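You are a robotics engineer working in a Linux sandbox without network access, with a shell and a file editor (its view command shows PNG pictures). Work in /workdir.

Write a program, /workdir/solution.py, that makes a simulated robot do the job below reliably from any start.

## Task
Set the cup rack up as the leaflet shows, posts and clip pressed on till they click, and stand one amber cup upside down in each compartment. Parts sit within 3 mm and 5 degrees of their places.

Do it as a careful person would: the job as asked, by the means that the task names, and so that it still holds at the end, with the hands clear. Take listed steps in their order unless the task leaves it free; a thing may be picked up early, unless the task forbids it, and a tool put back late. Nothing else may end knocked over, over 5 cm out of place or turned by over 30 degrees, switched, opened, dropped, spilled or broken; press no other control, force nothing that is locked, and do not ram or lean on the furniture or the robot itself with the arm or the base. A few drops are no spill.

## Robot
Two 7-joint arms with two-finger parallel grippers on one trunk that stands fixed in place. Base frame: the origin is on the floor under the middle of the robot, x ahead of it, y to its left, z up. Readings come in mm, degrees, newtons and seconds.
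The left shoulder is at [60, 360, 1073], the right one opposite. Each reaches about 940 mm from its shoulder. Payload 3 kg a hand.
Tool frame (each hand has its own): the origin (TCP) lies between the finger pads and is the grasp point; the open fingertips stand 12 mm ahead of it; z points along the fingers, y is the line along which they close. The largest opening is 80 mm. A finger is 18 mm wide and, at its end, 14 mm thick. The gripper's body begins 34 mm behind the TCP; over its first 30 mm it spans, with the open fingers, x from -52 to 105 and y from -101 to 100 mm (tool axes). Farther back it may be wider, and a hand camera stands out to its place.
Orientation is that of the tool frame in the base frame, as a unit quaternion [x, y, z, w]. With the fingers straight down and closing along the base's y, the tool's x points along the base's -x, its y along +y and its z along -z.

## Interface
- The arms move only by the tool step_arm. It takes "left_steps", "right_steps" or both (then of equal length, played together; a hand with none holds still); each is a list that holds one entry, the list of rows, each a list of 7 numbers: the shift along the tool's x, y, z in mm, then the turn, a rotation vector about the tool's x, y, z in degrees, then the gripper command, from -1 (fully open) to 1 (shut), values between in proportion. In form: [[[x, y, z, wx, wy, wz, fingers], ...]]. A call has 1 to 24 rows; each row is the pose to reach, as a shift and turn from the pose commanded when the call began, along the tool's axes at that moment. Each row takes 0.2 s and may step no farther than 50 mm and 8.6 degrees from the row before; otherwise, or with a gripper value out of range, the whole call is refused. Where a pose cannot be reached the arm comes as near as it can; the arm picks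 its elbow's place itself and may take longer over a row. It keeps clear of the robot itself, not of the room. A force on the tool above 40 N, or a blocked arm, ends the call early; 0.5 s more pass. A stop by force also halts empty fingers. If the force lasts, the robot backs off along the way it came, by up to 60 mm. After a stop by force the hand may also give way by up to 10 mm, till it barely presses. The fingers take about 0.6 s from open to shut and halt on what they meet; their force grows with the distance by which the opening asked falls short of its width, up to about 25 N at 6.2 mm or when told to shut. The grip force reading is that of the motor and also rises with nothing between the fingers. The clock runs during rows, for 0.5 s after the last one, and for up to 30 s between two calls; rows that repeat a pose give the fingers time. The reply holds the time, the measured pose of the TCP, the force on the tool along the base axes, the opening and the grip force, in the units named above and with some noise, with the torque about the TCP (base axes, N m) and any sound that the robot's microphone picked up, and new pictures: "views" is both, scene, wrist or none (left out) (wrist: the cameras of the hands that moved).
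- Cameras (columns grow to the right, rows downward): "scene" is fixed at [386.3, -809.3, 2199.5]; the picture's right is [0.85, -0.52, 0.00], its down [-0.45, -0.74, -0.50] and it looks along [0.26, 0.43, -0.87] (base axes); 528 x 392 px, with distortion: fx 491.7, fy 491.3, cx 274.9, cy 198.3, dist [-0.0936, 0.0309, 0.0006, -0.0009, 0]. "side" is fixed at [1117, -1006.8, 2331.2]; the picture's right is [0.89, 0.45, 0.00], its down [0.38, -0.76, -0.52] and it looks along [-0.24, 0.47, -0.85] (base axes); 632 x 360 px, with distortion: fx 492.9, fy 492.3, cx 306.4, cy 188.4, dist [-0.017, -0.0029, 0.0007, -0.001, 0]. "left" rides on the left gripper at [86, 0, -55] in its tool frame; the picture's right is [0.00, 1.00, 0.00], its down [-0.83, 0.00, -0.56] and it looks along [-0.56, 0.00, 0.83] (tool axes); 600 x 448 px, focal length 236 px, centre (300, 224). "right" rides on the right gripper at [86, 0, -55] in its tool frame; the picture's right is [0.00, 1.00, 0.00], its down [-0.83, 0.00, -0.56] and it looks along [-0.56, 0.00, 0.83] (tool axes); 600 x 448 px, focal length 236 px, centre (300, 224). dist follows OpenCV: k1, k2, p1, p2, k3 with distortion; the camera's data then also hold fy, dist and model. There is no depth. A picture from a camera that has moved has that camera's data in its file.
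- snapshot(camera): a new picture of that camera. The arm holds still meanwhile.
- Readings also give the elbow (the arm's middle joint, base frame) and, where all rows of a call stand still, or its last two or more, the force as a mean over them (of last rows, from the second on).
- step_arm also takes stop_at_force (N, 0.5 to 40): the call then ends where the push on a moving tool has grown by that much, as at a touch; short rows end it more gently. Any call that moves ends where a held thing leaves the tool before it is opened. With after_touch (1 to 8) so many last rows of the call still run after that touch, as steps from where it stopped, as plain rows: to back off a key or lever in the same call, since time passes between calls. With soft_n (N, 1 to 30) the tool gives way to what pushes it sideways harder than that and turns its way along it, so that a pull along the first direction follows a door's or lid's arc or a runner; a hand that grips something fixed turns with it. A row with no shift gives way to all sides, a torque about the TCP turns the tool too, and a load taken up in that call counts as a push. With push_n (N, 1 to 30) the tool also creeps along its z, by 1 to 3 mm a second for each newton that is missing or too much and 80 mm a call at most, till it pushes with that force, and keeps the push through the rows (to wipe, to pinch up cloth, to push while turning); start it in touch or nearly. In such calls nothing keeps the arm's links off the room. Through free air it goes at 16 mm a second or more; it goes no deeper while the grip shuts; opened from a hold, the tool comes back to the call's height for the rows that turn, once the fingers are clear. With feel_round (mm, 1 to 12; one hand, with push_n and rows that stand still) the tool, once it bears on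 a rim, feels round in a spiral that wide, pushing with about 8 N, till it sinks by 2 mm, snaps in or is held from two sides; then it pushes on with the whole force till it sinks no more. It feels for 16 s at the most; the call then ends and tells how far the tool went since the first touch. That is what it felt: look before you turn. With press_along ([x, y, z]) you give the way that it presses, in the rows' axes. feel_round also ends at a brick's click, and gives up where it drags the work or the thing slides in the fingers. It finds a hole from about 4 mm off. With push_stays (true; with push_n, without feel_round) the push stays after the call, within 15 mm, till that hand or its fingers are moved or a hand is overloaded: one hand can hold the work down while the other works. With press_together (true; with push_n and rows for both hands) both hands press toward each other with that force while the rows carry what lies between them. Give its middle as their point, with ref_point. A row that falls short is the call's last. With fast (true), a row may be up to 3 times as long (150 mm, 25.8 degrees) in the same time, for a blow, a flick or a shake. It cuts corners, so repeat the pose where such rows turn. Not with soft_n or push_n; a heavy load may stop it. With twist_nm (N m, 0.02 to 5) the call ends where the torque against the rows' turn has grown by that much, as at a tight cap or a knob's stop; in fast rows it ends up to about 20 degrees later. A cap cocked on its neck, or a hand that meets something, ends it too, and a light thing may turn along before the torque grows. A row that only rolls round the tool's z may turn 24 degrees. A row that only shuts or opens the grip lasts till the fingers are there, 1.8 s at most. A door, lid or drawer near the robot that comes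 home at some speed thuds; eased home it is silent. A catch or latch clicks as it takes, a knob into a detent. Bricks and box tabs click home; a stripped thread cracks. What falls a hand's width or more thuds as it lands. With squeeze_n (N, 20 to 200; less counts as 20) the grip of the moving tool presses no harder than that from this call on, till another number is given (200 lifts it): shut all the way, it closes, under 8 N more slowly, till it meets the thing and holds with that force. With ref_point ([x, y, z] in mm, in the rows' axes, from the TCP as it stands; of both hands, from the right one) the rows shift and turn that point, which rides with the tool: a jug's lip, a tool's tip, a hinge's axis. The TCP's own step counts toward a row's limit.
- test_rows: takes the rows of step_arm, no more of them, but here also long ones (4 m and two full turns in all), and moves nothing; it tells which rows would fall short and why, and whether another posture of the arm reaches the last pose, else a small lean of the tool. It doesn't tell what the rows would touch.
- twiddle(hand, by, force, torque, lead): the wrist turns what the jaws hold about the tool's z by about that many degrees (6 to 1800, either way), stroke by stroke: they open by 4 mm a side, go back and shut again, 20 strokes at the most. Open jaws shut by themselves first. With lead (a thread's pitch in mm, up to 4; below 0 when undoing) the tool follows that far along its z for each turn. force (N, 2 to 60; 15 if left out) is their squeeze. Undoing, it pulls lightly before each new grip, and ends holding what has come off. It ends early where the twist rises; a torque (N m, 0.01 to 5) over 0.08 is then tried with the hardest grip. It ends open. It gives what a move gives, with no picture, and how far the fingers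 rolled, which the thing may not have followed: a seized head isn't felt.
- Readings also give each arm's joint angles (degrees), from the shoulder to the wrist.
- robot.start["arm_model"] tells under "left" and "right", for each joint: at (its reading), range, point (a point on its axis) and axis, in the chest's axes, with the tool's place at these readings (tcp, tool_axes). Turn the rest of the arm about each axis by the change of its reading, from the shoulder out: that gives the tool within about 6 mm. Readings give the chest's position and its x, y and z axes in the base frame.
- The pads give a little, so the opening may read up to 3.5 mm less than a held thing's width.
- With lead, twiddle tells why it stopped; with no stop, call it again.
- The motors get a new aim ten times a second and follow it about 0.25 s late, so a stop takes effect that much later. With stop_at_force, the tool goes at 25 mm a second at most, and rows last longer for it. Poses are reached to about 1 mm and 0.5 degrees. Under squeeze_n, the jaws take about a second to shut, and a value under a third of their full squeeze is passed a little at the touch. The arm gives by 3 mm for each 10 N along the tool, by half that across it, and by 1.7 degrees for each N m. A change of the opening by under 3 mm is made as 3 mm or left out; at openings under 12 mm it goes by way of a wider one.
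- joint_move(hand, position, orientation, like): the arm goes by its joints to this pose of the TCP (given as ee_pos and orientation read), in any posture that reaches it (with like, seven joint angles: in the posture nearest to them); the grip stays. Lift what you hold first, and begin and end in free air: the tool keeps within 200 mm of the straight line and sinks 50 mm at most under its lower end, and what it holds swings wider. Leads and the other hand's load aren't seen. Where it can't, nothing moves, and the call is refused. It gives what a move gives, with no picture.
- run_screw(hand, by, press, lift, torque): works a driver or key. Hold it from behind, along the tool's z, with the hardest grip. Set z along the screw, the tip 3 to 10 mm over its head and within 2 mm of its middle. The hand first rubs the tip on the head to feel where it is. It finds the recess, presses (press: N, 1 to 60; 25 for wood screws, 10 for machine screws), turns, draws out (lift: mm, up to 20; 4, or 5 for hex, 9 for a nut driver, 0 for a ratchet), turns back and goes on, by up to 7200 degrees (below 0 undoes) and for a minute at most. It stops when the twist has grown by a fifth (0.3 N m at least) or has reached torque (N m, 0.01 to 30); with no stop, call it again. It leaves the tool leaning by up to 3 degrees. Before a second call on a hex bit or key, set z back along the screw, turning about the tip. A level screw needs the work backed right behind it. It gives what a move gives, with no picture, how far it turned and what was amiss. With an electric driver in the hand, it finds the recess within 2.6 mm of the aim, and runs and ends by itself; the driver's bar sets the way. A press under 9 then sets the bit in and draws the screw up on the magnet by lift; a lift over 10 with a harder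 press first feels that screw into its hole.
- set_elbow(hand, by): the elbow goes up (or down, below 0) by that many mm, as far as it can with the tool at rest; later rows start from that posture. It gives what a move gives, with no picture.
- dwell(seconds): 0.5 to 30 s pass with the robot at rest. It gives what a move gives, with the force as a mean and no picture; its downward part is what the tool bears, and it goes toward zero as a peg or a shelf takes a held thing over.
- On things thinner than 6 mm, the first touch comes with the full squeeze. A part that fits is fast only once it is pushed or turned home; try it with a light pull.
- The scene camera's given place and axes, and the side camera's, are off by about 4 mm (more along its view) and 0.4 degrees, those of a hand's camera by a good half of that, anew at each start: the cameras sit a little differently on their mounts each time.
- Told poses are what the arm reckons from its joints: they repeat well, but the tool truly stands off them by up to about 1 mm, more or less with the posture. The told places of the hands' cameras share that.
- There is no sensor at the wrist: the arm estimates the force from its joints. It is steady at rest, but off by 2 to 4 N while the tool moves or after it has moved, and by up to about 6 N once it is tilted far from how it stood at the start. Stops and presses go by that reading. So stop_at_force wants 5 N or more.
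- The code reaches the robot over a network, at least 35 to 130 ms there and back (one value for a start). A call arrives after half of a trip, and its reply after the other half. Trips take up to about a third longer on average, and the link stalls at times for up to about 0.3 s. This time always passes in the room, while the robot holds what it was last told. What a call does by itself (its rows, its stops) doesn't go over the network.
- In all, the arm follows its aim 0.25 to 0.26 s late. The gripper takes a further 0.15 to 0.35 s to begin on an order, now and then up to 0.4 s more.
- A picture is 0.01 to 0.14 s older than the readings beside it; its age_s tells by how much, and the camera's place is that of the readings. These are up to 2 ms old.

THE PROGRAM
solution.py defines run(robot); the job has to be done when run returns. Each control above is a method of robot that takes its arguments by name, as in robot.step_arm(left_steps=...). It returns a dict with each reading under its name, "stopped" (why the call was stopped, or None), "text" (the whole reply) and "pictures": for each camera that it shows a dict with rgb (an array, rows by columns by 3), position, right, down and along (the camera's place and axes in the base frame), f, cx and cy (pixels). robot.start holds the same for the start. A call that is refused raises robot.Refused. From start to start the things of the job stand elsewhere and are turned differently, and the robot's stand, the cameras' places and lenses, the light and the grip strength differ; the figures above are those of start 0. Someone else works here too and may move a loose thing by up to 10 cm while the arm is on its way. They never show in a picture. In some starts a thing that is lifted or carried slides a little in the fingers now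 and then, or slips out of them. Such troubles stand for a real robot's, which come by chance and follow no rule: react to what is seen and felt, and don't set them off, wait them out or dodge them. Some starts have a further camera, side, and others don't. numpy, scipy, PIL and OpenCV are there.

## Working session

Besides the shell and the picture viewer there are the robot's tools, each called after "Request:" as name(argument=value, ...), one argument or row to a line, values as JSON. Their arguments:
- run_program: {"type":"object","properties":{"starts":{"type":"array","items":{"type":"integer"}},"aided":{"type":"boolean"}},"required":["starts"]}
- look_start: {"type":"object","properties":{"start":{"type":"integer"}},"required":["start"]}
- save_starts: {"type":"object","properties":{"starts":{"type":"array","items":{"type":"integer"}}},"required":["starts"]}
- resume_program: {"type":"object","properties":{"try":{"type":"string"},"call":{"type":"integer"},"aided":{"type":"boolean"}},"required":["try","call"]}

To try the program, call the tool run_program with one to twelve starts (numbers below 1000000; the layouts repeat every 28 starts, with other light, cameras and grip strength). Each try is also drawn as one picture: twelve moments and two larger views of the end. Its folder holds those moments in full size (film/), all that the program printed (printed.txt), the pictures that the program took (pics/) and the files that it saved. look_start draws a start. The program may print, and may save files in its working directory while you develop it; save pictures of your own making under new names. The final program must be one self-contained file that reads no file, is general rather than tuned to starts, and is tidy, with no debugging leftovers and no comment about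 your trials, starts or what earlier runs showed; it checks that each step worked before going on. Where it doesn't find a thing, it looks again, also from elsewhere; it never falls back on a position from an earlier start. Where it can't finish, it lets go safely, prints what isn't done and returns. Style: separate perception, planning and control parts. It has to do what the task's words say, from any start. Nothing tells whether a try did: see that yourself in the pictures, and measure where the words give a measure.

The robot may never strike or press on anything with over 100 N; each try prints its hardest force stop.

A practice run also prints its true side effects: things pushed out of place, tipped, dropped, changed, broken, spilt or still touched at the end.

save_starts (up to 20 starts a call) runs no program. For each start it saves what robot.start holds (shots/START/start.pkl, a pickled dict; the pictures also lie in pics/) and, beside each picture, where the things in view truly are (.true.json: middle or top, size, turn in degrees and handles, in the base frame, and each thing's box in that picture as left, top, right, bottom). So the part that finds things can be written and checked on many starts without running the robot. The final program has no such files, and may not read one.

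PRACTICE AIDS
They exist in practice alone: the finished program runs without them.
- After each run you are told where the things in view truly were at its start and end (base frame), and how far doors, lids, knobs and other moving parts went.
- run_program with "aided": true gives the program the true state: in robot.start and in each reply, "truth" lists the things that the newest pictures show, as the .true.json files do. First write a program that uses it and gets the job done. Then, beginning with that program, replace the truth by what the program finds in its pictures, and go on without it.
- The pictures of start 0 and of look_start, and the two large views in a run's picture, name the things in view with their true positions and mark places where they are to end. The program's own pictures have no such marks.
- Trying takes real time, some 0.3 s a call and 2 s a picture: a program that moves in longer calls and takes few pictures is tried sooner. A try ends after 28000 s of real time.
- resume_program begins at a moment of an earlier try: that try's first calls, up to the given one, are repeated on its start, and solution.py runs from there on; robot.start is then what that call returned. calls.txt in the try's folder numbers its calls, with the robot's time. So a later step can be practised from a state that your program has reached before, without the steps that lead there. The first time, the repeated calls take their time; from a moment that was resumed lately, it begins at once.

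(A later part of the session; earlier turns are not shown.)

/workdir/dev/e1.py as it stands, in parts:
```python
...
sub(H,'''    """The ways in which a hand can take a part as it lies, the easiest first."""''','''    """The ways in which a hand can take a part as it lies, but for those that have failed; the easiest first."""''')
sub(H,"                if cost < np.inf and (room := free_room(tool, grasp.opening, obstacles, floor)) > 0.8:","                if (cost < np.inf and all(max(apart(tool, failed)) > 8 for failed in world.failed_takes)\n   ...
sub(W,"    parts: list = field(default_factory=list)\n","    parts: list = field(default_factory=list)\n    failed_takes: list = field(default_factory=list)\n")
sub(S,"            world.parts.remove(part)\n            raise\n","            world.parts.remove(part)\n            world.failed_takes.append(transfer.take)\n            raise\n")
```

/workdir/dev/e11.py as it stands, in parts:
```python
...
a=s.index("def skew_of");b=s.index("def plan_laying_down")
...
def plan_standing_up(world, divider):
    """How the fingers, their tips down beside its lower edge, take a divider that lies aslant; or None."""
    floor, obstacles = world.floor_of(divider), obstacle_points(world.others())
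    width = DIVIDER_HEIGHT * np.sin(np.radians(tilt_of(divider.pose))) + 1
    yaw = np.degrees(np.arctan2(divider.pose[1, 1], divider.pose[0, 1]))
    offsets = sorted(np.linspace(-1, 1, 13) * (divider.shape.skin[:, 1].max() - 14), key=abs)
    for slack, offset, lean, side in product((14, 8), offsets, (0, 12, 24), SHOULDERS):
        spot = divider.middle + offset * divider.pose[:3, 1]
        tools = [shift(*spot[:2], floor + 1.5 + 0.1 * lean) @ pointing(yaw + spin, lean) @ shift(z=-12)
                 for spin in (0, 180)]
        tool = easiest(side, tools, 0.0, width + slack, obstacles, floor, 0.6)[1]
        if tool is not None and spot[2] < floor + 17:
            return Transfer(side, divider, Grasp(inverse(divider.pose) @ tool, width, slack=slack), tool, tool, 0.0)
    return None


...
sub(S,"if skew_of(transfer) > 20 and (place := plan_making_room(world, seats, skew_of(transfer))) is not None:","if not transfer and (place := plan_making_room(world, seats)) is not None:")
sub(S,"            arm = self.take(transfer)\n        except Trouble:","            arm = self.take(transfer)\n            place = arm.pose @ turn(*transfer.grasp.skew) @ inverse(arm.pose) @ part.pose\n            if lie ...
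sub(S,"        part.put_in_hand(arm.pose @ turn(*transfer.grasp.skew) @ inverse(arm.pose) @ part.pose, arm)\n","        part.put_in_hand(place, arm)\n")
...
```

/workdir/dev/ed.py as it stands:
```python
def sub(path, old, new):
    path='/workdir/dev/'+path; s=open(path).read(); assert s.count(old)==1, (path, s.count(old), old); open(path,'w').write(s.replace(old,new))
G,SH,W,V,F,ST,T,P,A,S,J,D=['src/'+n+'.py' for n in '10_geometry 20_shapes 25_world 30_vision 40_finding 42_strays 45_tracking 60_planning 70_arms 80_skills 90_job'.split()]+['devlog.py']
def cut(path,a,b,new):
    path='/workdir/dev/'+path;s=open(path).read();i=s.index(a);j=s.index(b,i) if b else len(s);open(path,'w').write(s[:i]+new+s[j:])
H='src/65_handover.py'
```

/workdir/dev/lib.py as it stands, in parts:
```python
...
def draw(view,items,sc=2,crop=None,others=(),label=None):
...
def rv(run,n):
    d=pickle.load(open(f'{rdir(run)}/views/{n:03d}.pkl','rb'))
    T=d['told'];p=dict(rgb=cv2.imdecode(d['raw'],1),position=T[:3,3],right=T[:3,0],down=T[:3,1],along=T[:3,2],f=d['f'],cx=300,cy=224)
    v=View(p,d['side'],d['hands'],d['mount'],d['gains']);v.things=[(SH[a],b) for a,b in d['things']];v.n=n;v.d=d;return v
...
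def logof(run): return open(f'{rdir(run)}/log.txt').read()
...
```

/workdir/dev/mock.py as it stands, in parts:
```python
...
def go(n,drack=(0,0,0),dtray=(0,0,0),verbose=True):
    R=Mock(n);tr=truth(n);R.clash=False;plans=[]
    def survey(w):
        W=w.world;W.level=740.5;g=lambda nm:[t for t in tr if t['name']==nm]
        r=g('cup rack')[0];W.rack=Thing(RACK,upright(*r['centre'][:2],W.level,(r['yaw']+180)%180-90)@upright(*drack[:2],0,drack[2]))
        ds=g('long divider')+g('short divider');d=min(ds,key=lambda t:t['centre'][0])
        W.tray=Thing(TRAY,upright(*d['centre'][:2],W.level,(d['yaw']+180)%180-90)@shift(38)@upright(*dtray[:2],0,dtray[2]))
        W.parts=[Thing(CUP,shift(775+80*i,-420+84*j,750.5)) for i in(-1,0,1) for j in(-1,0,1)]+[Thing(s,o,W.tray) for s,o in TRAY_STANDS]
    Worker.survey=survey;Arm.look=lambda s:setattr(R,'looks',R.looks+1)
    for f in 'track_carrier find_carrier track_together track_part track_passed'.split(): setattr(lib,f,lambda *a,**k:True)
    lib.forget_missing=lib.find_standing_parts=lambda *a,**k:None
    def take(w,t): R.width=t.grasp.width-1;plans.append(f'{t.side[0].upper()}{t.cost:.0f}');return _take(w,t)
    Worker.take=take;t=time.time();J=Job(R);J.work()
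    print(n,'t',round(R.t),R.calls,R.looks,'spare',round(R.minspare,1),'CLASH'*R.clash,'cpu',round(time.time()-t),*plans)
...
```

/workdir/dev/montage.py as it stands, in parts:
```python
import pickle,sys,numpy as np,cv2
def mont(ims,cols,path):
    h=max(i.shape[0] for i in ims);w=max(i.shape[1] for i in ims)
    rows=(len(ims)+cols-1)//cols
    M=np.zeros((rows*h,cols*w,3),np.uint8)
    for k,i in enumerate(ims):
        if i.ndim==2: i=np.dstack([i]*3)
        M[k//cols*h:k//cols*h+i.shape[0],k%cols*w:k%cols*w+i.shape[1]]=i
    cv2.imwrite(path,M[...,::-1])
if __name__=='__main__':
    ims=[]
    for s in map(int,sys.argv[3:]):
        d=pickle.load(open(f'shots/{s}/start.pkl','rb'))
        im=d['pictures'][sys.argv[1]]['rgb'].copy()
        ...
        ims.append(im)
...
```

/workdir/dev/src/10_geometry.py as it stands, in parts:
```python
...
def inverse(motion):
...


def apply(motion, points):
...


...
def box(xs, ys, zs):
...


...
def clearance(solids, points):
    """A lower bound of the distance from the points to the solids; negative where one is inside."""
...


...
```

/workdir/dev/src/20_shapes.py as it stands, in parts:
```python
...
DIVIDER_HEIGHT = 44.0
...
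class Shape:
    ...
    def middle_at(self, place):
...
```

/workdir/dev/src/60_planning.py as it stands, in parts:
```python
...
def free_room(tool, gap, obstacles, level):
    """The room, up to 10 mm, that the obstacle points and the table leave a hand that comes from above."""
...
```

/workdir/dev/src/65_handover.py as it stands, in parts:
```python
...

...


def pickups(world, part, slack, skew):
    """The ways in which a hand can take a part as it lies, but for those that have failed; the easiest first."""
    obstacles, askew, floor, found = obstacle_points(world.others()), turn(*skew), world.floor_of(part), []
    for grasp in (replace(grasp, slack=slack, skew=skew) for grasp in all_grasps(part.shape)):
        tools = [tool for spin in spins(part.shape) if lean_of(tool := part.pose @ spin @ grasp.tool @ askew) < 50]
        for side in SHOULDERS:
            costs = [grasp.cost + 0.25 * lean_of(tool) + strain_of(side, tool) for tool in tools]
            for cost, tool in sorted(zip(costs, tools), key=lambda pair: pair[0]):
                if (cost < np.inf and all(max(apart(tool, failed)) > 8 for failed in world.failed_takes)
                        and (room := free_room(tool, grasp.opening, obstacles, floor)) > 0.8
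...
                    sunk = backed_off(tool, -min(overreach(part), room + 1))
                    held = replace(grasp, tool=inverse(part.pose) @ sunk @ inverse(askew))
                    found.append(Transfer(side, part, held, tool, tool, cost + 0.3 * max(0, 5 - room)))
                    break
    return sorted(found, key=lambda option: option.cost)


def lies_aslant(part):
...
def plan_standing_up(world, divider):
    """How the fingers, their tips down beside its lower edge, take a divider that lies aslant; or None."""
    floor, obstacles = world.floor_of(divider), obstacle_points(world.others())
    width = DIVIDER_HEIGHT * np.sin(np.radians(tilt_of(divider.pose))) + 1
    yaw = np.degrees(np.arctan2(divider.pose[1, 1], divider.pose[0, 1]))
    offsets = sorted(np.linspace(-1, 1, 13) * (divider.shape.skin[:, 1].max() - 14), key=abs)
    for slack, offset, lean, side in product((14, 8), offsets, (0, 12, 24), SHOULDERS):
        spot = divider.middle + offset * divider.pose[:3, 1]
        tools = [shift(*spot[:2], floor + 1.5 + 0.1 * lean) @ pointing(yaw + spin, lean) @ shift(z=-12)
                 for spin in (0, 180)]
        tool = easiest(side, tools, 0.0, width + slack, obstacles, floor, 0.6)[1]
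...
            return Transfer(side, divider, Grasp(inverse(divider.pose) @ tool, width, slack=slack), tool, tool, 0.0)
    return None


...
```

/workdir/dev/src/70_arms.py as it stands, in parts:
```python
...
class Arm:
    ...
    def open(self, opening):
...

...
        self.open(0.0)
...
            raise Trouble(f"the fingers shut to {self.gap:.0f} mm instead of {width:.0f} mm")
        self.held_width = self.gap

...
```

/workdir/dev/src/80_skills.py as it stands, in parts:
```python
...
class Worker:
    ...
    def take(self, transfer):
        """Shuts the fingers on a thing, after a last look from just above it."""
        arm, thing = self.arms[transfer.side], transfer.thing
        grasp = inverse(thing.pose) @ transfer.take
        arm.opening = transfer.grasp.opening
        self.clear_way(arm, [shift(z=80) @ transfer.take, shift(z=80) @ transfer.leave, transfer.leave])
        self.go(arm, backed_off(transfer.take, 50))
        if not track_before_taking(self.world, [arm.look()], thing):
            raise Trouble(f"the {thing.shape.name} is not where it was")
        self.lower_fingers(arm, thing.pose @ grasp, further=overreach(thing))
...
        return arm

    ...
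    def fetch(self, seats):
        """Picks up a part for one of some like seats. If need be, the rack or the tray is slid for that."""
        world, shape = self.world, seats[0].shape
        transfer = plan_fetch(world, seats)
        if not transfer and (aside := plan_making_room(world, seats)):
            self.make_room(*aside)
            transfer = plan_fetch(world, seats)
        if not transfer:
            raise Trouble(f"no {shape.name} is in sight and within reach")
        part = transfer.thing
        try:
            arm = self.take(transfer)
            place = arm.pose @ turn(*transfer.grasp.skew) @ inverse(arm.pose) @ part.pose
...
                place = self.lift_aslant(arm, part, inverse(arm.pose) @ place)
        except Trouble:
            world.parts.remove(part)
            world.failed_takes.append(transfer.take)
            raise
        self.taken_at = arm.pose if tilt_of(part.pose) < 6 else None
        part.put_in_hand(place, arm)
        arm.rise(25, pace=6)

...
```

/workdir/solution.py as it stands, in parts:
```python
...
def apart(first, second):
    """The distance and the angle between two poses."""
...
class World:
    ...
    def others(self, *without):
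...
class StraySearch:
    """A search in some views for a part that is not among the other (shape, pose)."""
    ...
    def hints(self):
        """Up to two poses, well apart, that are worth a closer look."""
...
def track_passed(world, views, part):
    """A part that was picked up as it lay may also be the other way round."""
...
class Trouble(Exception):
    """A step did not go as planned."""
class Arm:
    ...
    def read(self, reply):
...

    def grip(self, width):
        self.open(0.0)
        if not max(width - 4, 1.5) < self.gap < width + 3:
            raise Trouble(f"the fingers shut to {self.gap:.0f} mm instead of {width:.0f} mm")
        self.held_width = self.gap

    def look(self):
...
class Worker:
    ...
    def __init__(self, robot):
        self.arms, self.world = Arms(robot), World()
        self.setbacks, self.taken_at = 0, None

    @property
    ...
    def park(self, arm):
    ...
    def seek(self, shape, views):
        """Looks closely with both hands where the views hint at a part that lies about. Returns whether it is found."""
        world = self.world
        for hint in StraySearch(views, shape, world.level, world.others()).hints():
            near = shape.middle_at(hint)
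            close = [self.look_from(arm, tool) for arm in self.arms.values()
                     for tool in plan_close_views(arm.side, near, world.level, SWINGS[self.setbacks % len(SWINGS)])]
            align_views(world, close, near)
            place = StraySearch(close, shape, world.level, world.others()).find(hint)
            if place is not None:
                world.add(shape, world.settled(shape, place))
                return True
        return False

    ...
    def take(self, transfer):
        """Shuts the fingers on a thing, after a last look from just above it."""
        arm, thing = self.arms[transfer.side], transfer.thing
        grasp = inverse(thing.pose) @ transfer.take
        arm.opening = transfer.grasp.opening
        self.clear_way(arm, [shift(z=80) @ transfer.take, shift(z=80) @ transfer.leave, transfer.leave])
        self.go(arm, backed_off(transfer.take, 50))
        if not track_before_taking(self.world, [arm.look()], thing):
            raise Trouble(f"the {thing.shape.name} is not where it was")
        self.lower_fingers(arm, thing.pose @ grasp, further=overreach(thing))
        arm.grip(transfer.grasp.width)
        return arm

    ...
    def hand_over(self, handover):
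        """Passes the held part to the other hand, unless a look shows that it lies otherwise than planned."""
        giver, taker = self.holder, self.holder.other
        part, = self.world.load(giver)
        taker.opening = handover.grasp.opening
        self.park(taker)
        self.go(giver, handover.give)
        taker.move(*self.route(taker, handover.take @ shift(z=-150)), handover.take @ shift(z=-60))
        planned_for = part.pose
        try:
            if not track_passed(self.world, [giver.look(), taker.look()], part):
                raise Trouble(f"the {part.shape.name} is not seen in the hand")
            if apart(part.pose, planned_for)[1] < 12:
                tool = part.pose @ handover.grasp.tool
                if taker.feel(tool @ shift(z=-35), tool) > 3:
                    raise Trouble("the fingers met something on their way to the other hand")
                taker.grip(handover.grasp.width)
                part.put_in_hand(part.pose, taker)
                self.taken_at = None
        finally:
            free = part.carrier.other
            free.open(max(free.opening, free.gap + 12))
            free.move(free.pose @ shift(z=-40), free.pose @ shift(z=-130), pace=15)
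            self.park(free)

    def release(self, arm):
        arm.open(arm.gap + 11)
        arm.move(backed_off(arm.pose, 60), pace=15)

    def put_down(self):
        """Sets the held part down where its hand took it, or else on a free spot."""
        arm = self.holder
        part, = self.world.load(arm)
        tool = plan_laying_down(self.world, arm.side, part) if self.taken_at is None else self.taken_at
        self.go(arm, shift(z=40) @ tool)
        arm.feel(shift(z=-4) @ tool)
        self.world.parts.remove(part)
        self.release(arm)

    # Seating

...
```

```bash
cd /workdir/dev; python3 - <<'E'
from ed import *
sub(H,'''def pickups(world, part, slack, skew):
''','''def catches_another(world, part, tool, gap):
    """Whether another loose part would be between the fingers, too."""
    jaws = [box((-9, 9), (-gap / 2, gap / 2), (-34, 12))]
    return any(clearance(jaws, apply(inverse(tool) @ other.pose, other.shape.skin)) < 0
               for other in world.parts if other is not part and not other.seat)


def pickups(world, part, slack, skew):
''')
sub(H,'''                        and (room := free_room(tool, grasp.opening, obstacles, floor)) > 0.8):
''','''                        and (room := free_room(tool, grasp.opening, obstacles, floor)) > 0.8
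                        and not catches_another(world, part, tool, grasp.opening)):
''')
sub(H,'''        if tool is not None and spot[2] < floor + 17:
''','''        if tool is not None and spot[2] < floor + 17 and not catches_another(world, divider, tool, width + slack):
''')
sub(A,'''    def grip(self, width):
        self.open(0.0)
        if not max(width - 4, 1.5) < self.gap < width + 3:
''','''    def grip(self, width, may_turn=False):
        """Shuts the fingers on a thing of a known width, which may be less if it turns between them."""
        self.open(0.0)
        if not max(0 if may_turn else width - 4, 1.5) < self.gap < width + 3:
''')
sub(S,'''        arm.grip(transfer.grasp.width)
''','''        arm.grip(transfer.grasp.width, may_turn=lies_aslant(thing))
''')
sub(S,'if lies_aslant(part) and arm.gap > DIVIDER_HEIGHT / 2:','if lies_aslant(part) and transfer.grasp.width > DIVIDER_HEIGHT / 2:')
E
sed -i "s/'track_carrier find_carrier track_together/'track_before_taking track_carrier find_carrier track_together/" mc.py; grep -n "track_" mock.py | head; export OMP_NUM_THREADS=1; (timeout 570 python3 mc.py long 100 125 > /tmp/o1.txt 2>&1 & timeout 570 python3 mc.py short 100 125 > /tmp/o2.txt 2>&1; wait); cat /tmp/o1.txt /tmp/o2.txt | cut -c1-250
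```

```text
29:    for f in 'track_carrier find_carrier track_together track_part track_passed'.split(): setattr(lib,f,lambda *a,**k:True)
== long 25 of 25 put down 0 49 s
== short 25 of 25 put down 0 65 s
```

```bash
cd /workdir/dev; python3 - <<'E'
from ed import *
sub(S,'''            if not track_passed(self.world, [giver.look(), taker.look()], part):
                raise Trouble(f"the {part.shape.name} is not seen in the hand")
            if apart(part.pose, planned_for)[1] < 12:
''','''            seen = track_passed(self.world, [giver.look(), taker.look()], part)
            if seen and apart(part.pose, planned_for)[1] < 12:
''')
sub(S,'''            self.park(free)

''','''            self.park(free)
        if not seen:
            self.put_down()
            raise Trouble(f"the {part.shape.name} is not seen in the hand")

''')
sub(S,'''        self.setbacks, self.taken_at = 0, None
''','''        self.setbacks, self.taken_at, self.laid_at = 0, None, {}
''')
sub(S,'''        self.world.parts.remove(part)
        self.release(arm)
''','''        self.world.parts.remove(part)
        self.laid_at[part.shape] = [part.pose]
        self.release(arm)
''')
sub(S,'''        """Looks closely with both hands where the views hint at a part that lies about. Returns whether it is found."""
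        world = self.world
        for hint in StraySearch(views, shape, world.level, world.others()).hints():
''','''        """Looks closely where a part was put down, and where the views hint at it. Returns whether it is found."""
        world = self.world
        for hint in self.laid_at.pop(shape, []) + StraySearch(views, shape, world.level, world.others()).hints():
''')
E
sed -i "s/'track_carrier find_carrier track_together/'track_before_taking track_carrier find_carrier track_together/" mock.py
export OMP_NUM_THREADS=1; python3 mock.py 0 2>&1 | tail -3; ./build.sh devlog.py drop2.py; python3 -c "import ast;ast.parse(open('/workdir/solution.py').read())"; awk 'length>120' src/*.py; cat build.sh
```

```text
The rack is set up and filled.
0 t 508 201 100 spare 16.2  cpu 8 R1 L-1 R12 L1 L9 L7 L8 R2 L5 L0 L3 L1 R2 R1 R1 R1 R1 R1 R4 R4 R4
#!/bin/bash
cd /workdir/dev; cat src/*.py "$@" > ../solution.py; python3 -m py_compile ../solution.py && rm -rf ../__pycache__
```

Request:
run_program(
  starts=[7,8,10,13,6,12,14,16],
  aided=true,
)

```text
start 7: the program ran to its end; ended at 1030 s after 439 calls; force stops 0; side effects: none; picture: runs/029_start7/film.png
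truly, at the start (base frame, mm): cup rack middle [771.0, -128.0, 771.0], turned -93.0 degrees; long divider middle [737.0, 218.0, 770.0], turned -99.0 degrees; long divider middle [785.0, 210.0, 770.0], turned -99.0 degrees; short divider middle [832.0, 203.0, 770.0], turned -99.0 degrees; short divider middle [880.0, 195.0, 770.0], turned -99.0 degrees; amber cup middle [855.0, -336.0, 796.0], turned -90.0 degrees; amber cup middle [855.0, -420.0, 796.0], turned -90.0 degrees; amber cup middle [855.0, -504.0, 796.0], turned -90.0 degrees; amber cup middle [775.0, -336.0, 796.0], turned -90.0 degrees; amber cup middle [775.0, -420.0, 796.0], turned -90.0 degrees; amber cup middle [775.0, -504.0, 796.0], turned -90.0 degrees; amber cup middle [695.0, -336.0, 796.0], turned -90.0 degrees; amber cup middle [695.0, -420.0, 796.0], turned -90.0 degrees; amber cup middle [695.0, -504.0, 796.0], turned -90.0 degrees; stacking post middle [694.0, 338.0, 778.0], turned -99.0 degrees; stacking post middle [686.0, 289.0, 778.0], turned -99.0 degrees
truly, at the end (base frame, mm): cup rack middle [770.0, -123.0, 771.0], turned -90.0 degrees; long divider middle [734.0, -124.0, 768.0], turned -89.0 degrees; long divider middle [806.0, -123.0, 768.0], turned -89.0 degrees; short divider middle [771.0, -166.0, 768.0], turned -180.0 degrees; short divider middle [769.0, -80.0, 768.0], turned -179.0 degrees; amber cup middle [696.0, -37.0, 792.0], turned -59.0 degrees; amber cup middle [698.0, -124.0, 792.0], turned -45.0 degrees; amber cup middle [698.0, -210.0, 792.0], turned -60.0 degrees; amber cup middle [843.0, -36.0, 792.0], turned -89.0 degrees; amber cup middle [844.0, -209.0, 792.0], turned -30.0 degrees; amber cup middle [770.0, -209.0, 792.0], turned -105.0 degrees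; amber cup middle [843.0, -123.0, 792.0], turned -90.0 degrees; amber cup middle [769.0, -37.0, 792.0], turned -30.0 degrees; amber cup middle [771.0, -123.0, 792.0], turned -44.0 degrees; stacking post middle [666.0, -249.0, 821.0], turned -148.0 degrees; stacking post middle [664.0, 1.0, 821.0], turned -164.0 degrees
far long divider: the load slipped in the left hand
left short divider: the load slipped in the left hand
middle right cup: the load slipped in the right hand
The rack is set up and filled.
calls 439 wall 1636

start 8: the program ran to its end; ended at 1318 s after 572 calls; force stops 0; side effects: none; picture: runs/029_start8/film.png
truly, at the start (base frame, mm): cup rack middle [801.0, -123.0, 771.0], turned -86.0 degrees; long divider middle [743.0, 185.0, 770.0], turned -92.0 degrees; long divider middle [791.0, 184.0, 770.0], turned -92.0 degrees; short divider middle [839.0, 182.0, 770.0], turned -92.0 degrees; short divider middle [887.0, 180.0, 770.0], turned -92.0 degrees; amber cup middle [855.0, -336.0, 796.0], turned -90.0 degrees; amber cup middle [855.0, -420.0, 796.0], turned -90.0 degrees; amber cup middle [855.0, -504.0, 796.0], turned -90.0 degrees; amber cup middle [775.0, -336.0, 796.0], turned -90.0 degrees; amber cup middle [775.0, -420.0, 796.0], turned -90.0 degrees; amber cup middle [775.0, -504.0, 796.0], turned -90.0 degrees; amber cup middle [695.0, -336.0, 796.0], turned -90.0 degrees; amber cup middle [695.0, -420.0, 796.0], turned -90.0 degrees; amber cup middle [695.0, -504.0, 796.0], turned -90.0 degrees; stacking post middle [685.0, 299.0, 778.0], turned -92.0 degrees; stacking post middle [683.0, 249.0, 778.0], turned -92.0 degrees
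truly, at the end (base frame, mm): cup rack middle [800.0, -121.0, 771.0], turned -89.0 degrees; long divider middle [836.0, -121.0, 768.0], turned -89.0 degrees; long divider middle [763.0, -122.0, 768.0], turned -89.0 degrees; short divider middle [800.0, -164.0, 768.0], turned -179.0 degrees; short divider middle [799.0, -79.0, 768.0], turned 1.0 degrees; amber cup middle [726.0, -36.0, 792.0], turned -74.0 degrees; amber cup middle [727.0, -122.0, 792.0], turned -44.0 degrees; amber cup middle [728.0, -209.0, 792.0], turned -59.0 degrees; amber cup middle [872.0, -33.0, 792.0], turned -89.0 degrees; amber cup middle [874.0, -207.0, 792.0], turned -59.0 degrees; amber cup middle [800.0, -209.0, 792.0], turned -104.0 degrees; amber cup middle [873.0, -121.0, 792.0], turned -89.0 degrees; amber cup middle [798.0, -34.0, 792.0], turned -29.0 degrees; amber cup middle [799.0, -121.0, 792.0], turned -44.0 degrees; stacking post middle [696.0, -247.0, 821.0], turned -131.0 degrees; stacking post middle [694.0, 3.0, 821.0], turned -72.0 degrees
near long divider: the load slipped in the left hand
right short divider: the load slipped in the left hand
right short divider: the fingers met something on their way to the other hand
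right short divider: the fingers met something on their way to the other hand
right short divider: the fingers met something on their way to the other hand
right short divider: the fingers met something on their way to the other hand
left short divider: the short divider is not seen in the hand
left short divider: the short divider is not where it was
The rack is set up and filled.
calls 572 wall 2165

start 10: the program ran to its end; ended at 1042 s after 451 calls; force stops 0; side effects: none; picture: runs/029_start10/film.png
truly, at the start (base frame, mm): cup rack middle [792.0, -129.0, 771.0], turned -98.0 degrees; long divider middle [732.0, 181.0, 770.0], turned -89.0 degrees; long divider middle [780.0, 181.0, 770.0], turned -89.0 degrees; short divider middle [828.0, 182.0, 770.0], turned -89.0 degrees; short divider middle [876.0, 183.0, 770.0], turned -89.0 degrees; amber cup middle [857.0, -341.0, 796.0], turned -91.0 degrees; amber cup middle [856.0, -425.0, 796.0], turned -91.0 degrees; amber cup middle [855.0, -509.0, 796.0], turned -91.0 degrees; amber cup middle [777.0, -339.0, 796.0], turned -91.0 degrees; amber cup middle [776.0, -423.0, 796.0], turned -91.0 degrees; amber cup middle [775.0, -507.0, 796.0], turned -91.0 degrees; amber cup middle [697.0, -338.0, 796.0], turned -91.0 degrees; amber cup middle [696.0, -422.0, 796.0], turned -91.0 degrees; amber cup middle [695.0, -506.0, 796.0], turned -91.0 degrees; stacking post middle [669.0, 292.0, 778.0], turned -89.0 degrees; stacking post middle [670.0, 242.0, 778.0], turned -89.0 degrees
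truly, at the end (base frame, mm): cup rack middle [791.0, -125.0, 771.0], turned -90.0 degrees; long divider middle [754.0, -124.0, 768.0], turned -90.0 degrees; long divider middle [827.0, -125.0, 768.0], turned -90.0 degrees; short divider middle [790.0, -168.0, 768.0], turned 180.0 degrees; short divider middle [791.0, -82.0, 768.0], turned 180.0 degrees; amber cup middle [718.0, -38.0, 792.0], turned -61.0 degrees; amber cup middle [717.0, -124.0, 792.0], turned -46.0 degrees; amber cup middle [718.0, -211.0, 792.0], turned -61.0 degrees; amber cup middle [865.0, -38.0, 792.0], turned -106.0 degrees; amber cup middle [864.0, -212.0, 792.0], turned -31.0 degrees; amber cup middle [790.0, -211.0, 792.0], turned -105.0 degrees; amber cup middle [865.0, -125.0, 792.0], turned -91.0 degrees; amber cup middle [792.0, -38.0, 792.0], turned -46.0 degrees; amber cup middle [792.0, -125.0, 792.0], turned -46.0 degrees; stacking post middle [685.0, -249.0, 821.0], turned -121.0 degrees; stacking post middle [687.0, 1.0, 821.0], turned -75.0 degrees
far long divider: the load slipped in the right hand
left short divider: the load slipped in the left hand
left short divider: the short divider is not where it was
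The rack is set up and filled.
calls 451 wall 1737

start 13: the program ran to its end; ended at 1078 s after 477 calls; force stops 0; side effects: none; picture: runs/029_start13/film.png
truly, at the start (base frame, mm): cup rack middle [789.0, -124.0, 771.0], turned -98.0 degrees; long divider middle [755.0, 187.0, 770.0], turned -92.0 degrees; long divider middle [803.0, 185.0, 770.0], turned -92.0 degrees; short divider middle [851.0, 184.0, 770.0], turned -92.0 degrees; short divider middle [899.0, 182.0, 770.0], turned -92.0 degrees; amber cup middle [855.0, -336.0, 796.0], turned -90.0 degrees; amber cup middle [855.0, -420.0, 796.0], turned -90.0 degrees; amber cup middle [855.0, -504.0, 796.0], turned -90.0 degrees; amber cup middle [775.0, -336.0, 796.0], turned -90.0 degrees; amber cup middle [775.0, -420.0, 796.0], turned -90.0 degrees; amber cup middle [775.0, -504.0, 796.0], turned -90.0 degrees; amber cup middle [695.0, -336.0, 796.0], turned -90.0 degrees; amber cup middle [695.0, -420.0, 796.0], turned -90.0 degrees; amber cup middle [695.0, -504.0, 796.0], turned -90.0 degrees; stacking post middle [697.0, 301.0, 778.0], turned -92.0 degrees; stacking post middle [695.0, 251.0, 778.0], turned -92.0 degrees
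truly, at the end (base frame, mm): cup rack middle [788.0, -124.0, 771.0], turned -90.0 degrees; long divider middle [825.0, -124.0, 768.0], turned -90.0 degrees; long divider middle [752.0, -123.0, 768.0], turned -90.0 degrees; short divider middle [789.0, -81.0, 768.0], turned 0.0 degrees; short divider middle [788.0, -167.0, 768.0], turned 0.0 degrees; amber cup middle [716.0, -37.0, 792.0], turned -65.0 degrees; amber cup middle [715.0, -123.0, 792.0], turned -45.0 degrees; amber cup middle [716.0, -210.0, 792.0], turned -60.0 degrees; amber cup middle [862.0, -38.0, 792.0], turned -91.0 degrees; amber cup middle [862.0, -210.0, 792.0], turned -31.0 degrees; amber cup middle [788.0, -212.0, 792.0], turned -105.0 degrees; amber cup middle [862.0, -125.0, 792.0], turned -90.0 degrees; amber cup middle [788.0, -37.0, 792.0], turned -30.0 degrees; amber cup middle [788.0, -124.0, 792.0], turned -45.0 degrees; stacking post middle [682.0, -248.0, 821.0], turned -135.0 degrees; stacking post middle [684.0, 2.0, 821.0], turned -69.0 degrees
near long divider: the load slipped in the left hand
right short divider: the load slipped in the left hand
left short divider: no short divider is in sight and within reach
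near left post: the load slipped in the left hand
The rack is set up and filled.
calls 477 wall 1688

start 6: the program ran to its end; ended at 960 s after 429 calls; force stops 0; side effects: none; picture: runs/029_start6/film.png
truly, at the start (base frame, mm): cup rack middle [775.0, -127.0, 771.0], turned -93.0 degrees; long divider middle [769.0, 184.0, 770.0], turned -88.0 degrees; long divider middle [817.0, 186.0, 770.0], turned -88.0 degrees; short divider middle [865.0, 188.0, 770.0], turned -88.0 degrees; short divider middle [913.0, 190.0, 770.0], turned -88.0 degrees; amber cup middle [855.0, -336.0, 796.0], turned -90.0 degrees; amber cup middle [855.0, -420.0, 796.0], turned -90.0 degrees; amber cup middle [855.0, -504.0, 796.0], turned -90.0 degrees; amber cup middle [775.0, -336.0, 796.0], turned -90.0 degrees; amber cup middle [775.0, -420.0, 796.0], turned -90.0 degrees; amber cup middle [775.0, -504.0, 796.0], turned -90.0 degrees; amber cup middle [695.0, -336.0, 796.0], turned -90.0 degrees; amber cup middle [695.0, -420.0, 796.0], turned -90.0 degrees; amber cup middle [695.0, -504.0, 796.0], turned -90.0 degrees; stacking post middle [703.0, 294.0, 778.0], turned -88.0 degrees; stacking post middle [705.0, 244.0, 778.0], turned -88.0 degrees
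truly, at the end (base frame, mm): cup rack middle [773.0, -125.0, 771.0], turned -90.0 degrees; long divider middle [809.0, -125.0, 768.0], turned -90.0 degrees; long divider middle [737.0, -125.0, 768.0], turned -90.0 degrees; short divider middle [773.0, -168.0, 768.0], turned 180.0 degrees; short divider middle [773.0, -82.0, 768.0], turned 0.0 degrees; amber cup middle [701.0, -37.0, 792.0], turned -75.0 degrees; amber cup middle [701.0, -123.0, 792.0], turned -45.0 degrees; amber cup middle [701.0, -210.0, 792.0], turned -60.0 degrees; amber cup middle [847.0, -38.0, 792.0], turned -90.0 degrees; amber cup middle [847.0, -211.0, 792.0], turned -30.0 degrees; amber cup middle [773.0, -211.0, 792.0], turned -105.0 degrees; amber cup middle [845.0, -125.0, 792.0], turned -90.0 degrees; amber cup middle [774.0, -38.0, 792.0], turned -60.0 degrees; amber cup middle [774.0, -125.0, 792.0], turned -45.0 degrees; stacking post middle [668.0, -249.0, 821.0], turned -136.0 degrees; stacking post middle [669.0, 1.0, 821.0], turned -76.0 degrees
near long divider: the load slipped in the left hand
left short divider: the load slipped in the left hand
left short divider: the short divider is not where it was
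The rack is set up and filled.
calls 429 wall 1544

start 12: the program ran to its end; ended at 1082 s after 405 calls; force stops 1, the hardest at 40 N; side effects: none; picture: runs/029_start12/film.png
truly, at the start (base frame, mm): cup rack middle [762.0, -115.0, 771.0], turned -87.0 degrees; long divider middle [750.0, 207.0, 770.0], turned -95.0 degrees; long divider middle [798.0, 203.0, 770.0], turned -95.0 degrees; short divider middle [846.0, 198.0, 770.0], turned -95.0 degrees; short divider middle [893.0, 194.0, 770.0], turned -95.0 degrees; amber cup middle [855.0, -336.0, 796.0], turned -90.0 degrees; amber cup middle [855.0, -420.0, 796.0], turned -90.0 degrees; amber cup middle [855.0, -504.0, 796.0], turned -90.0 degrees; amber cup middle [775.0, -336.0, 796.0], turned -90.0 degrees; amber cup middle [775.0, -420.0, 796.0], turned -90.0 degrees; amber cup middle [775.0, -504.0, 796.0], turned -90.0 degrees; amber cup middle [695.0, -336.0, 796.0], turned -90.0 degrees; amber cup middle [695.0, -420.0, 796.0], turned -90.0 degrees; amber cup middle [695.0, -504.0, 796.0], turned -90.0 degrees; stacking post middle [699.0, 325.0, 778.0], turned -95.0 degrees; stacking post middle [694.0, 275.0, 778.0], turned -95.0 degrees
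truly, at the end (base frame, mm): cup rack middle [851.0, -125.0, 771.0], turned -90.0 degrees; long divider middle [887.0, -124.0, 768.0], turned -90.0 degrees; long divider middle [782.0, 41.0, 742.0], turned 176.0 degrees; short divider middle [847.0, 201.0, 770.0], turned -95.0 degrees; short divider middle [896.0, 211.0, 770.0], turned -95.0 degrees; amber cup middle [855.0, -336.0, 796.0], turned -90.0 degrees; amber cup middle [855.0, -420.0, 796.0], turned -90.0 degrees; amber cup middle [855.0, -504.0, 796.0], turned -90.0 degrees; amber cup middle [775.0, -336.0, 796.0], turned -90.0 degrees; amber cup middle [775.0, -420.0, 796.0], turned -90.0 degrees; amber cup middle [775.0, -504.0, 796.0], turned -90.0 degrees; amber cup middle [695.0, -336.0, 796.0], turned -90.0 degrees; amber cup middle [695.0, -420.0, 796.0], turned -90.0 degrees; amber cup middle [695.0, -504.0, 796.0], turned -90.0 degrees; stacking post middle [702.0, 328.0, 778.0], turned -95.0 degrees; stacking post middle [696.0, 278.0, 778.0], turned -95.0 degrees
drawing the rack near: the rack is not where it was
far long divider: the load slipped in the left hand
far long divider: the fingers met something on their way to the other hand
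far long divider: the load slipped in the right hand
near long divider: the long divider is not where it was
near long divider: no long divider is in sight and within reach
near long divider: the fingers shut to 0 mm instead of 4 mm
near long divider: the fingers shut to 0 mm instead of 4 mm
near long divider: no long divider is in sight and within reach
near long divider: no long divider is in sight and within reach
Not done: near long divider; right short divider; left short divider; far right post; far left post; near left post; near right post; clip; far left cup; far middle cup; far right cup; middle left cup; middle middle cup; middle right cup; near left cup; near middle cup; near right cup
calls 405 wall 1651

start 14: the program ran to its end; ended at 931 s after 404 calls; force stops 0; side effects: none; picture: runs/029_start14/film.png
truly, at the start (base frame, mm): cup rack middle [785.0, -117.0, 771.0], turned -87.0 degrees; long divider middle [774.0, 226.0, 770.0], turned -103.0 degrees; long divider middle [821.0, 215.0, 770.0], turned -103.0 degrees; short divider middle [868.0, 205.0, 770.0], turned -103.0 degrees; short divider middle [915.0, 194.0, 770.0], turned -103.0 degrees; amber cup middle [865.0, -335.0, 796.0], turned -94.0 degrees; amber cup middle [859.0, -419.0, 796.0], turned -94.0 degrees; amber cup middle [853.0, -503.0, 796.0], turned -94.0 degrees; amber cup middle [785.0, -330.0, 796.0], turned -94.0 degrees; amber cup middle [779.0, -413.0, 796.0], turned -94.0 degrees; amber cup middle [773.0, -497.0, 796.0], turned -94.0 degrees; amber cup middle [705.0, -324.0, 796.0], turned -94.0 degrees; amber cup middle [699.0, -408.0, 796.0], turned -94.0 degrees; amber cup middle [693.0, -491.0, 796.0], turned -94.0 degrees;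 stacking post middle [738.0, 348.0, 778.0], turned -103.0 degrees; stacking post middle [727.0, 300.0, 778.0], turned -103.0 degrees
truly, at the end (base frame, mm): cup rack middle [785.0, -122.0, 771.0], turned -90.0 degrees; long divider middle [749.0, -122.0, 768.0], turned -90.0 degrees; long divider middle [822.0, -122.0, 768.0], turned -90.0 degrees; short divider middle [786.0, -165.0, 768.0], turned -180.0 degrees; short divider middle [785.0, -80.0, 768.0], turned -180.0 degrees; amber cup middle [712.0, -36.0, 792.0], turned -78.0 degrees; amber cup middle [712.0, -122.0, 792.0], turned -95.0 degrees; amber cup middle [713.0, -209.0, 792.0], turned -64.0 degrees; amber cup middle [859.0, -35.0, 792.0], turned -94.0 degrees; amber cup middle [859.0, -208.0, 792.0], turned -35.0 degrees; amber cup middle [786.0, -208.0, 792.0], turned -109.0 degrees; amber cup middle [858.0, -122.0, 792.0], turned -95.0 degrees; amber cup middle [785.0, -36.0, 792.0], turned -94.0 degrees; amber cup middle [787.0, -123.0, 792.0], turned -49.0 degrees; stacking post middle [681.0, -248.0, 821.0], turned -149.0 degrees; stacking post middle [680.0, 2.0, 821.0], turned -165.0 degrees
near long divider: the load slipped in the left hand
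right short divider: the load slipped in the left hand
The rack is set up and filled.
calls 404 wall 1502

start 16: the program ran to its end; ended at 1054 s after 467 calls; force stops 0; side effects: none; picture: runs/029_start16/film.png
truly, at the start (base frame, mm): cup rack middle [802.0, -130.0, 771.0], turned -98.0 degrees; long divider middle [739.0, 221.0, 770.0], turned -89.0 degrees; long divider middle [787.0, 222.0, 770.0], turned -89.0 degrees; short divider middle [835.0, 224.0, 770.0], turned -89.0 degrees; short divider middle [883.0, 225.0, 770.0], turned -89.0 degrees; amber cup middle [855.0, -336.0, 796.0], turned -90.0 degrees; amber cup middle [855.0, -420.0, 796.0], turned -90.0 degrees; amber cup middle [855.0, -504.0, 796.0], turned -90.0 degrees; amber cup middle [775.0, -336.0, 796.0], turned -90.0 degrees; amber cup middle [775.0, -420.0, 796.0], turned -90.0 degrees; amber cup middle [775.0, -504.0, 796.0], turned -90.0 degrees; amber cup middle [695.0, -336.0, 796.0], turned -90.0 degrees; amber cup middle [695.0, -420.0, 796.0], turned -90.0 degrees; amber cup middle [695.0, -504.0, 796.0], turned -90.0 degrees; stacking post middle [675.0, 332.0, 778.0], turned -89.0 degrees; stacking post middle [676.0, 282.0, 778.0], turned -89.0 degrees
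truly, at the end (base frame, mm): cup rack middle [798.0, -126.0, 771.0], turned -90.0 degrees; long divider middle [762.0, -126.0, 768.0], turned -91.0 degrees; long divider middle [835.0, -126.0, 768.0], turned -91.0 degrees; short divider middle [798.0, -169.0, 768.0], turned 179.0 degrees; short divider middle [799.0, -83.0, 768.0], turned 0.0 degrees; amber cup middle [726.0, -39.0, 792.0], turned -60.0 degrees; amber cup middle [725.0, -125.0, 792.0], turned -46.0 degrees; amber cup middle [725.0, -211.0, 792.0], turned -60.0 degrees; amber cup middle [873.0, -40.0, 792.0], turned -91.0 degrees; amber cup middle [871.0, -213.0, 792.0], turned -31.0 degrees; amber cup middle [798.0, -213.0, 792.0], turned -76.0 degrees; amber cup middle [872.0, -126.0, 792.0], turned -91.0 degrees; amber cup middle [799.0, -39.0, 792.0], turned -46.0 degrees; amber cup middle [798.0, -128.0, 792.0], turned -65.0 degrees; stacking post middle [692.0, -250.0, 821.0], turned -136.0 degrees; stacking post middle [695.0, 0.0, 821.0], turned -75.0 degrees
near long divider: the load slipped in the left hand
left short divider: the load slipped in the left hand
left short divider: the load slipped in the left hand
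middle middle cup: the load slipped in the right hand
The rack is set up and filled.
calls 467 wall 1708
```

```bash
cd /workdir/dev; grep -B6 "TROUBLE the fingers met something on their way to" ../runs/029_start8/log.txt | cut -c1-150 | head -16; grep -n "TROUBLE\|FOUND\|rescue\|DROP\|make_room\|/push\|HEARD" ../runs/029_start12/log.txt | grep -v "rescue none" | cut -c1-165 | head -60
```

```text
#147 t353 w587 attempt/hand_over R [ 682.3 -193.4  994.2] g 59.0 F [ 0.5 -0.2 -0.8] j -37 34 60  
#148 t357 w594 attempt/hand_over R [715.1  72.1 926.9] g 59.0 F [0.5 2.3 1.3] j -19 77 72  
#149 look L attempt/hand_over
#150 look R attempt/hand_over
    ok short divider [765.4 124.5 895.4] 89.7 d [-0. -0.  0.  0. -0. -0.] s 0.21 395 c 0.71 0.68
#151 t362 w604 hand_over/feel R [718.3 100.8 888.6] g 59.0 F [-0.7  1.5 -0.3] j -13 80 69  15 (right hand): the force on the tool changed by as much a
TROUBLE the fingers met something on their way to the other hand
--
#164 t395 w671 attempt/hand_over R [ 681.1 -193.2  994.5] g 59.0 F [-1.8 -0.2 -1.4] j -37 33 60  
#165 t399 w677 attempt/hand_over R [713.7  68.8 924.7] g 59.0 F [0.2 2.8 0.8] j -19 76 71  
#166 look L attempt/hand_over
#167 look R attempt/hand_over
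    ok short divider [666.7 128.  897.8] 90.2 d [ 0.  0.  0. -0.  0. -0.] s 0.23 463 c 0.67 0.88
#168 t403 w686 hand_over/feel R [714.1 104.2 890.8] g 59.0 F [-1.1  2.4  0.6] j -13 80 69  14 (right hand): the force on the tool changed by as much a
TROUBLE the fingers met something on their way to the other hand
--
39:TROUBLE the rack is not where it was
114:DROP planned far long divider 91.43
116:DROP now
118:TROUBLE the load slipped in the left hand
175:   FOUND long divider [71, 73, 76, 78] [754.  160.3 760.9] t64 true ([752.0, 158.0, 758.0], 65)
177:   rescue left [747.5  84.6 762.7] lean 0.0 w 40.45 14 (0, 0, 0) cpu 1.22
206:TROUBLE the fingers met something on their way to the other hand
245:TROUBLE the load slipped in the right hand
304:   FOUND long divider [153, 155, 158] [685.2 315.3 771.6] t2 true
343:TROUBLE the long divider is not where it was
393:   FOUND long divider [194, 197, 199] none
409:   FOUND long divider [202, 204, 207, 209] none
414:TROUBLE no long divider is in sight and within reach
471:   FOUND long divider [224, 226, 229, 231] none
488:   FOUND long divider [234, 236, 239, 241] [776.7  47.5 749. ] t74 true ([776.0, 47.0, 748.0], 73)
499:   rescue left [663.3  35.1 760.8] lean 8.34 w 44.0 9 (8, 0, 0) cpu 0.81
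501:#243 look R make_room/push
506:#247 t644 w1007 make_room/push R [ 705.3 -121.3  889.5] g 80.0 F [-2.3 -0.6 -1.2] j -17 38 39  
507:#248 look R make_room/push
510:   rescue left [663.3  35.1 760.8] lean 8.34 w 44.0 9 (8, 0, 0) cpu 0.83
520:TROUBLE the fingers shut to 0 mm instead of 4 mm
583:   FOUND long divider [273, 275, 278, 280] [566.7 237.5 764.8] t151 true
597:   rescue left [567.6 322.7 783.3] lean 49.9 w 4.0 15 (0, 0, 0) cpu 2.14
603:TROUBLE the fingers shut to 0 mm instead of 4 mm
655:   FOUND long divider [309, 312, 314] none
671:   FOUND long divider [317, 319, 322, 324] none
676:TROUBLE no long divider is in sight and within reach
737:   FOUND long divider [338, 340, 343, 345] none
753:   FOUND long divider [348, 350, 353, 355] none
758:TROUBLE no long divider is in sight and within reach
811:   FOUND long divider [370, 372, 375] none
827:   FOUND long divider [378, 380, 383, 385] none
844:#396 look R slide_back/push
849:#400 t1074 w1643 slide_back/push R [ 712.4 -121.3  889.4] g 80.0 F [-0.9  0.4 -1.2] j -24 44 49  
850:#401 look R slide_back/push
```

```bash
cd /workdir/dev; sed -n '178,245p' ../runs/029_start12/log.txt | grep -v "look \|park\|stand_by" | cut -c1-150 | sed 's/ w[0-9]* / /' | head -50; cat > t22.py <<'E'
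from lib import *
ims=[]
L=logof((29,12));ns=[int(x) for x in re.findall(r'#(\d+) look . attempt/hand_over',L)][:2]
for r,n in [((29,8),149),((29,8),150)]+[((29,12),n) for n in ns]:
    v=rv(r,n);held=[t for t,g in zip(v.things,v.d['tags']) if g[0] in('left','right')]
    print(n,held[0][0].middle_at(held[0][1]),[(t['name'],t['centre'],t['tilt']) for t in v.d['truth'] or [] if t['centre'][2]>830])
    ims.append(draw(v,held,1,label=n))
mont(ims,2,'/tmp/a.png')
E
python3 t22.py
```

```text
#80 t205 take/go L [749.2  85.4 813.1] g 53.8 F [-0.6  0.5 -0.2] j 2 57 27  
    ok tray [719.7 212.8 741.8] -5.1 d [-2.1 -0.5  0.7  0.3 -0.3 -0. ] s 0.38 756 c 1.0 0.12
    ok long divider [732.1 161.4 751.4] 176.0 d [ 0.2  0.4 -1.  -0.   0.  -0. ] s 0.54 259 c 1.0 0.6
#82 t209 lower_fingers/feel L [745.8  83.7 760.8] g 54.2 F [-0.9  1.7  4.5] j 3 62 26  
#83 t210 grip/open L [746.   83.  760.6] g 3.9 F [-2.1  2.8  5.8] j 3 62 26  
#84 t212 fetch/lift_aslant L [745.8  83.2 779.1] g 3.9 F [ 0.5  2.2 -0.8] j 2 60 26  
#85 t214 fetch/lift_aslant L [745.3  83.1 798.6] g 3.9 F [-0.5  1.3 -0.7] j 2 58 27  
#86 t215 grip/open L [745.3  83.  798.4] g 3.9 F [-0.7  1.2 -0.7] j 2 58 27  
#87 t216 fetch/rise L [745.7  83.4 823.1] g 3.9 F [-0.7  1.4 -0.1] j 1 56 28  
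#89 t223 hand_over/go L [778.4 126.  896.2] g 3.9 F [0.9 0.8 0.9] j -16 53 37  
#90 t227 attempt/hand_over R [701.6  71.3 927.1] g 58.9 F [-0.9 -0.6 -1. ] j -12 58 53  
    ok long divider [704.5 132.8 902.9] 90.1 d [ 0.  -0.  -0.1 -0.1 -0.   0. ] s 0.26 425 c 0.86 0.8
#93 t230 hand_over/open R [701.6  71.2 927.2] g 71.0 F [-0.9 -0.5 -1.2] j -12 58 53  
#94 t233 attempt/hand_over R [ 701.9  -21.1 1018.6] g 71.0 F [-2.2 -1.5 -0.7] j -28 47 62  
#97 t238 hand_over/go L [777.2 124.4 895.1] g 3.9 F [0.9 2.2 2.2] j -16 53 37  
#98 t242 attempt/hand_over R [ 674.5 -192.6  995.5] g 58.9 F [-1.1 -0.4 -1. ] j -42 37 67  
#99 t246 attempt/hand_over R [703.5  73.4 928.5] g 58.9 F [-1.9 -1.  -0.5] j -22 81 76  
    ok long divider [699.3 138.2 909.1] -89.4 d [-0.   0.2 -0.1 -0.   0.   0. ] s 0.23 496 c 0.88 0.88
#102 t250 hand_over/feel R [699.6 120.9 897.5] g 58.9 F [-2.4 -6.4  2.8] j -14 83 73  
TROUBLE the fingers met something on their way to the other hand
#103 t252 hand_over/open R [699.8 120.8 897.2] g 71.0 F [-2.6  0.7 -0.5] j -14 83 73  
#104 t255 attempt/hand_over R [699.4  30.5 985.9] g 71.0 F [-1.  -0.6 -0.3] j -29 75 80  
== looking again
#107 t263 back_off/open L [776.6 124.2 894.2] g 3.9 F [0.9 0.4 1.4] j -16 53 37  
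#108 t264 back_off/rise L [776.6 123.9 906.3] g 3.9 F [0.2 2.  1.5] j -16 52 37  
    ok rack [ 697.5 -117.8  741.4] 0.6 d [ 0.  0. -0.  0. -0.  0.] s 0.52 1676 c 0.85 0.84
#114 t278 hand_over/go L [764.5 121.3 889.9] g 3.9 F [1.4 0.9 1.1] j -18 53 39  
#115 t282 attempt/hand_over R [ 681.  -190.1  997.4] g 58.9 F [ 1.4 -0.9  0.7] j -40 37 65  
#116 t285 attempt/hand_over R [715.4  75.8 931.1] g 58.9 F [-1.6 -1.7 -2. ] j -20 80 75  
    ok long divider [687.1 103.7 873.1] 90.2 d [-0. -0. -0. -0.  0.  0.] s 0.25 451 c 0.88 0.93
#119 t288 hand_over/open R [715.3  76.  930.9] g 71.0 F [-1.4 -0.9 -2.3] j -20 80 75  
#120 t291 attempt/hand_over R [ 715.2  -16.3 1022.9] g 71.0 F [-1.9 -0.1  0. ] j -34 74 83  
#124 t303 hand_over/go L [742.5  11.  890.1] g 3.9 F [0.  1.9 0.7] j 8 58 31  
#125 t306 hand_over/go L [ 716.  -118.5  890.7] g 3.9 F [0.6 0.8 1.9] j -9 77 64  
#126 t310 attempt/hand_over R [ 765.6 -163.4  930.8] g 58.9 F [-0.5 -1.9 -2.1] j -34 58 57  
    ok long divider [ 791.6 -125.3  880.9] 90.2 d [ 0. -0. -0.  0.  0.  0.] s 0.35 393 c 1.0 0.82
#129 t315 hand_over/feel R [ 763.7 -110.3  896.6] g 58.9 F [ 1.  -1.2 -0.4] j -28 62 55  
#130 t317 grip/open R [ 763.5 -110.5  897.1] g 42.9 F [ 1.6 -0.6 -0.7] j -28 62 55  
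#131 t319 hand_over/open L [ 715.7 -118.8  891.1] g 16.0 F [-1.8  0.5  1.9] j -9 77 64  
#132 t322 attempt/hand_over L [715.1 -27.1 982.6] g 16.0 F [1.2 1.5 1.1] j -26 67 72  
#136 t331 hand_over/go R [736.2  15.5 890.1] g 30.0 F [-1.  -0.9 -1.2] j -15 63 53  7 (right hand): the held thing left the tool
TROUBLE the load slipped in the right hand
149 [764.28 114.47 883.99] [('short divider', [764.0, 133.0, 903.0], 135)]
150 [764.28 114.47 883.99] [('short divider', [764.0, 133.0, 903.0], 135)]
91 [701.23 114.6  883.81] [('long divider', [701.0, 133.0, 903.0], 45)]
92 [701.23 114.6  883.81] [('long divider', [701.0, 133.0, 903.0], 45)]
```

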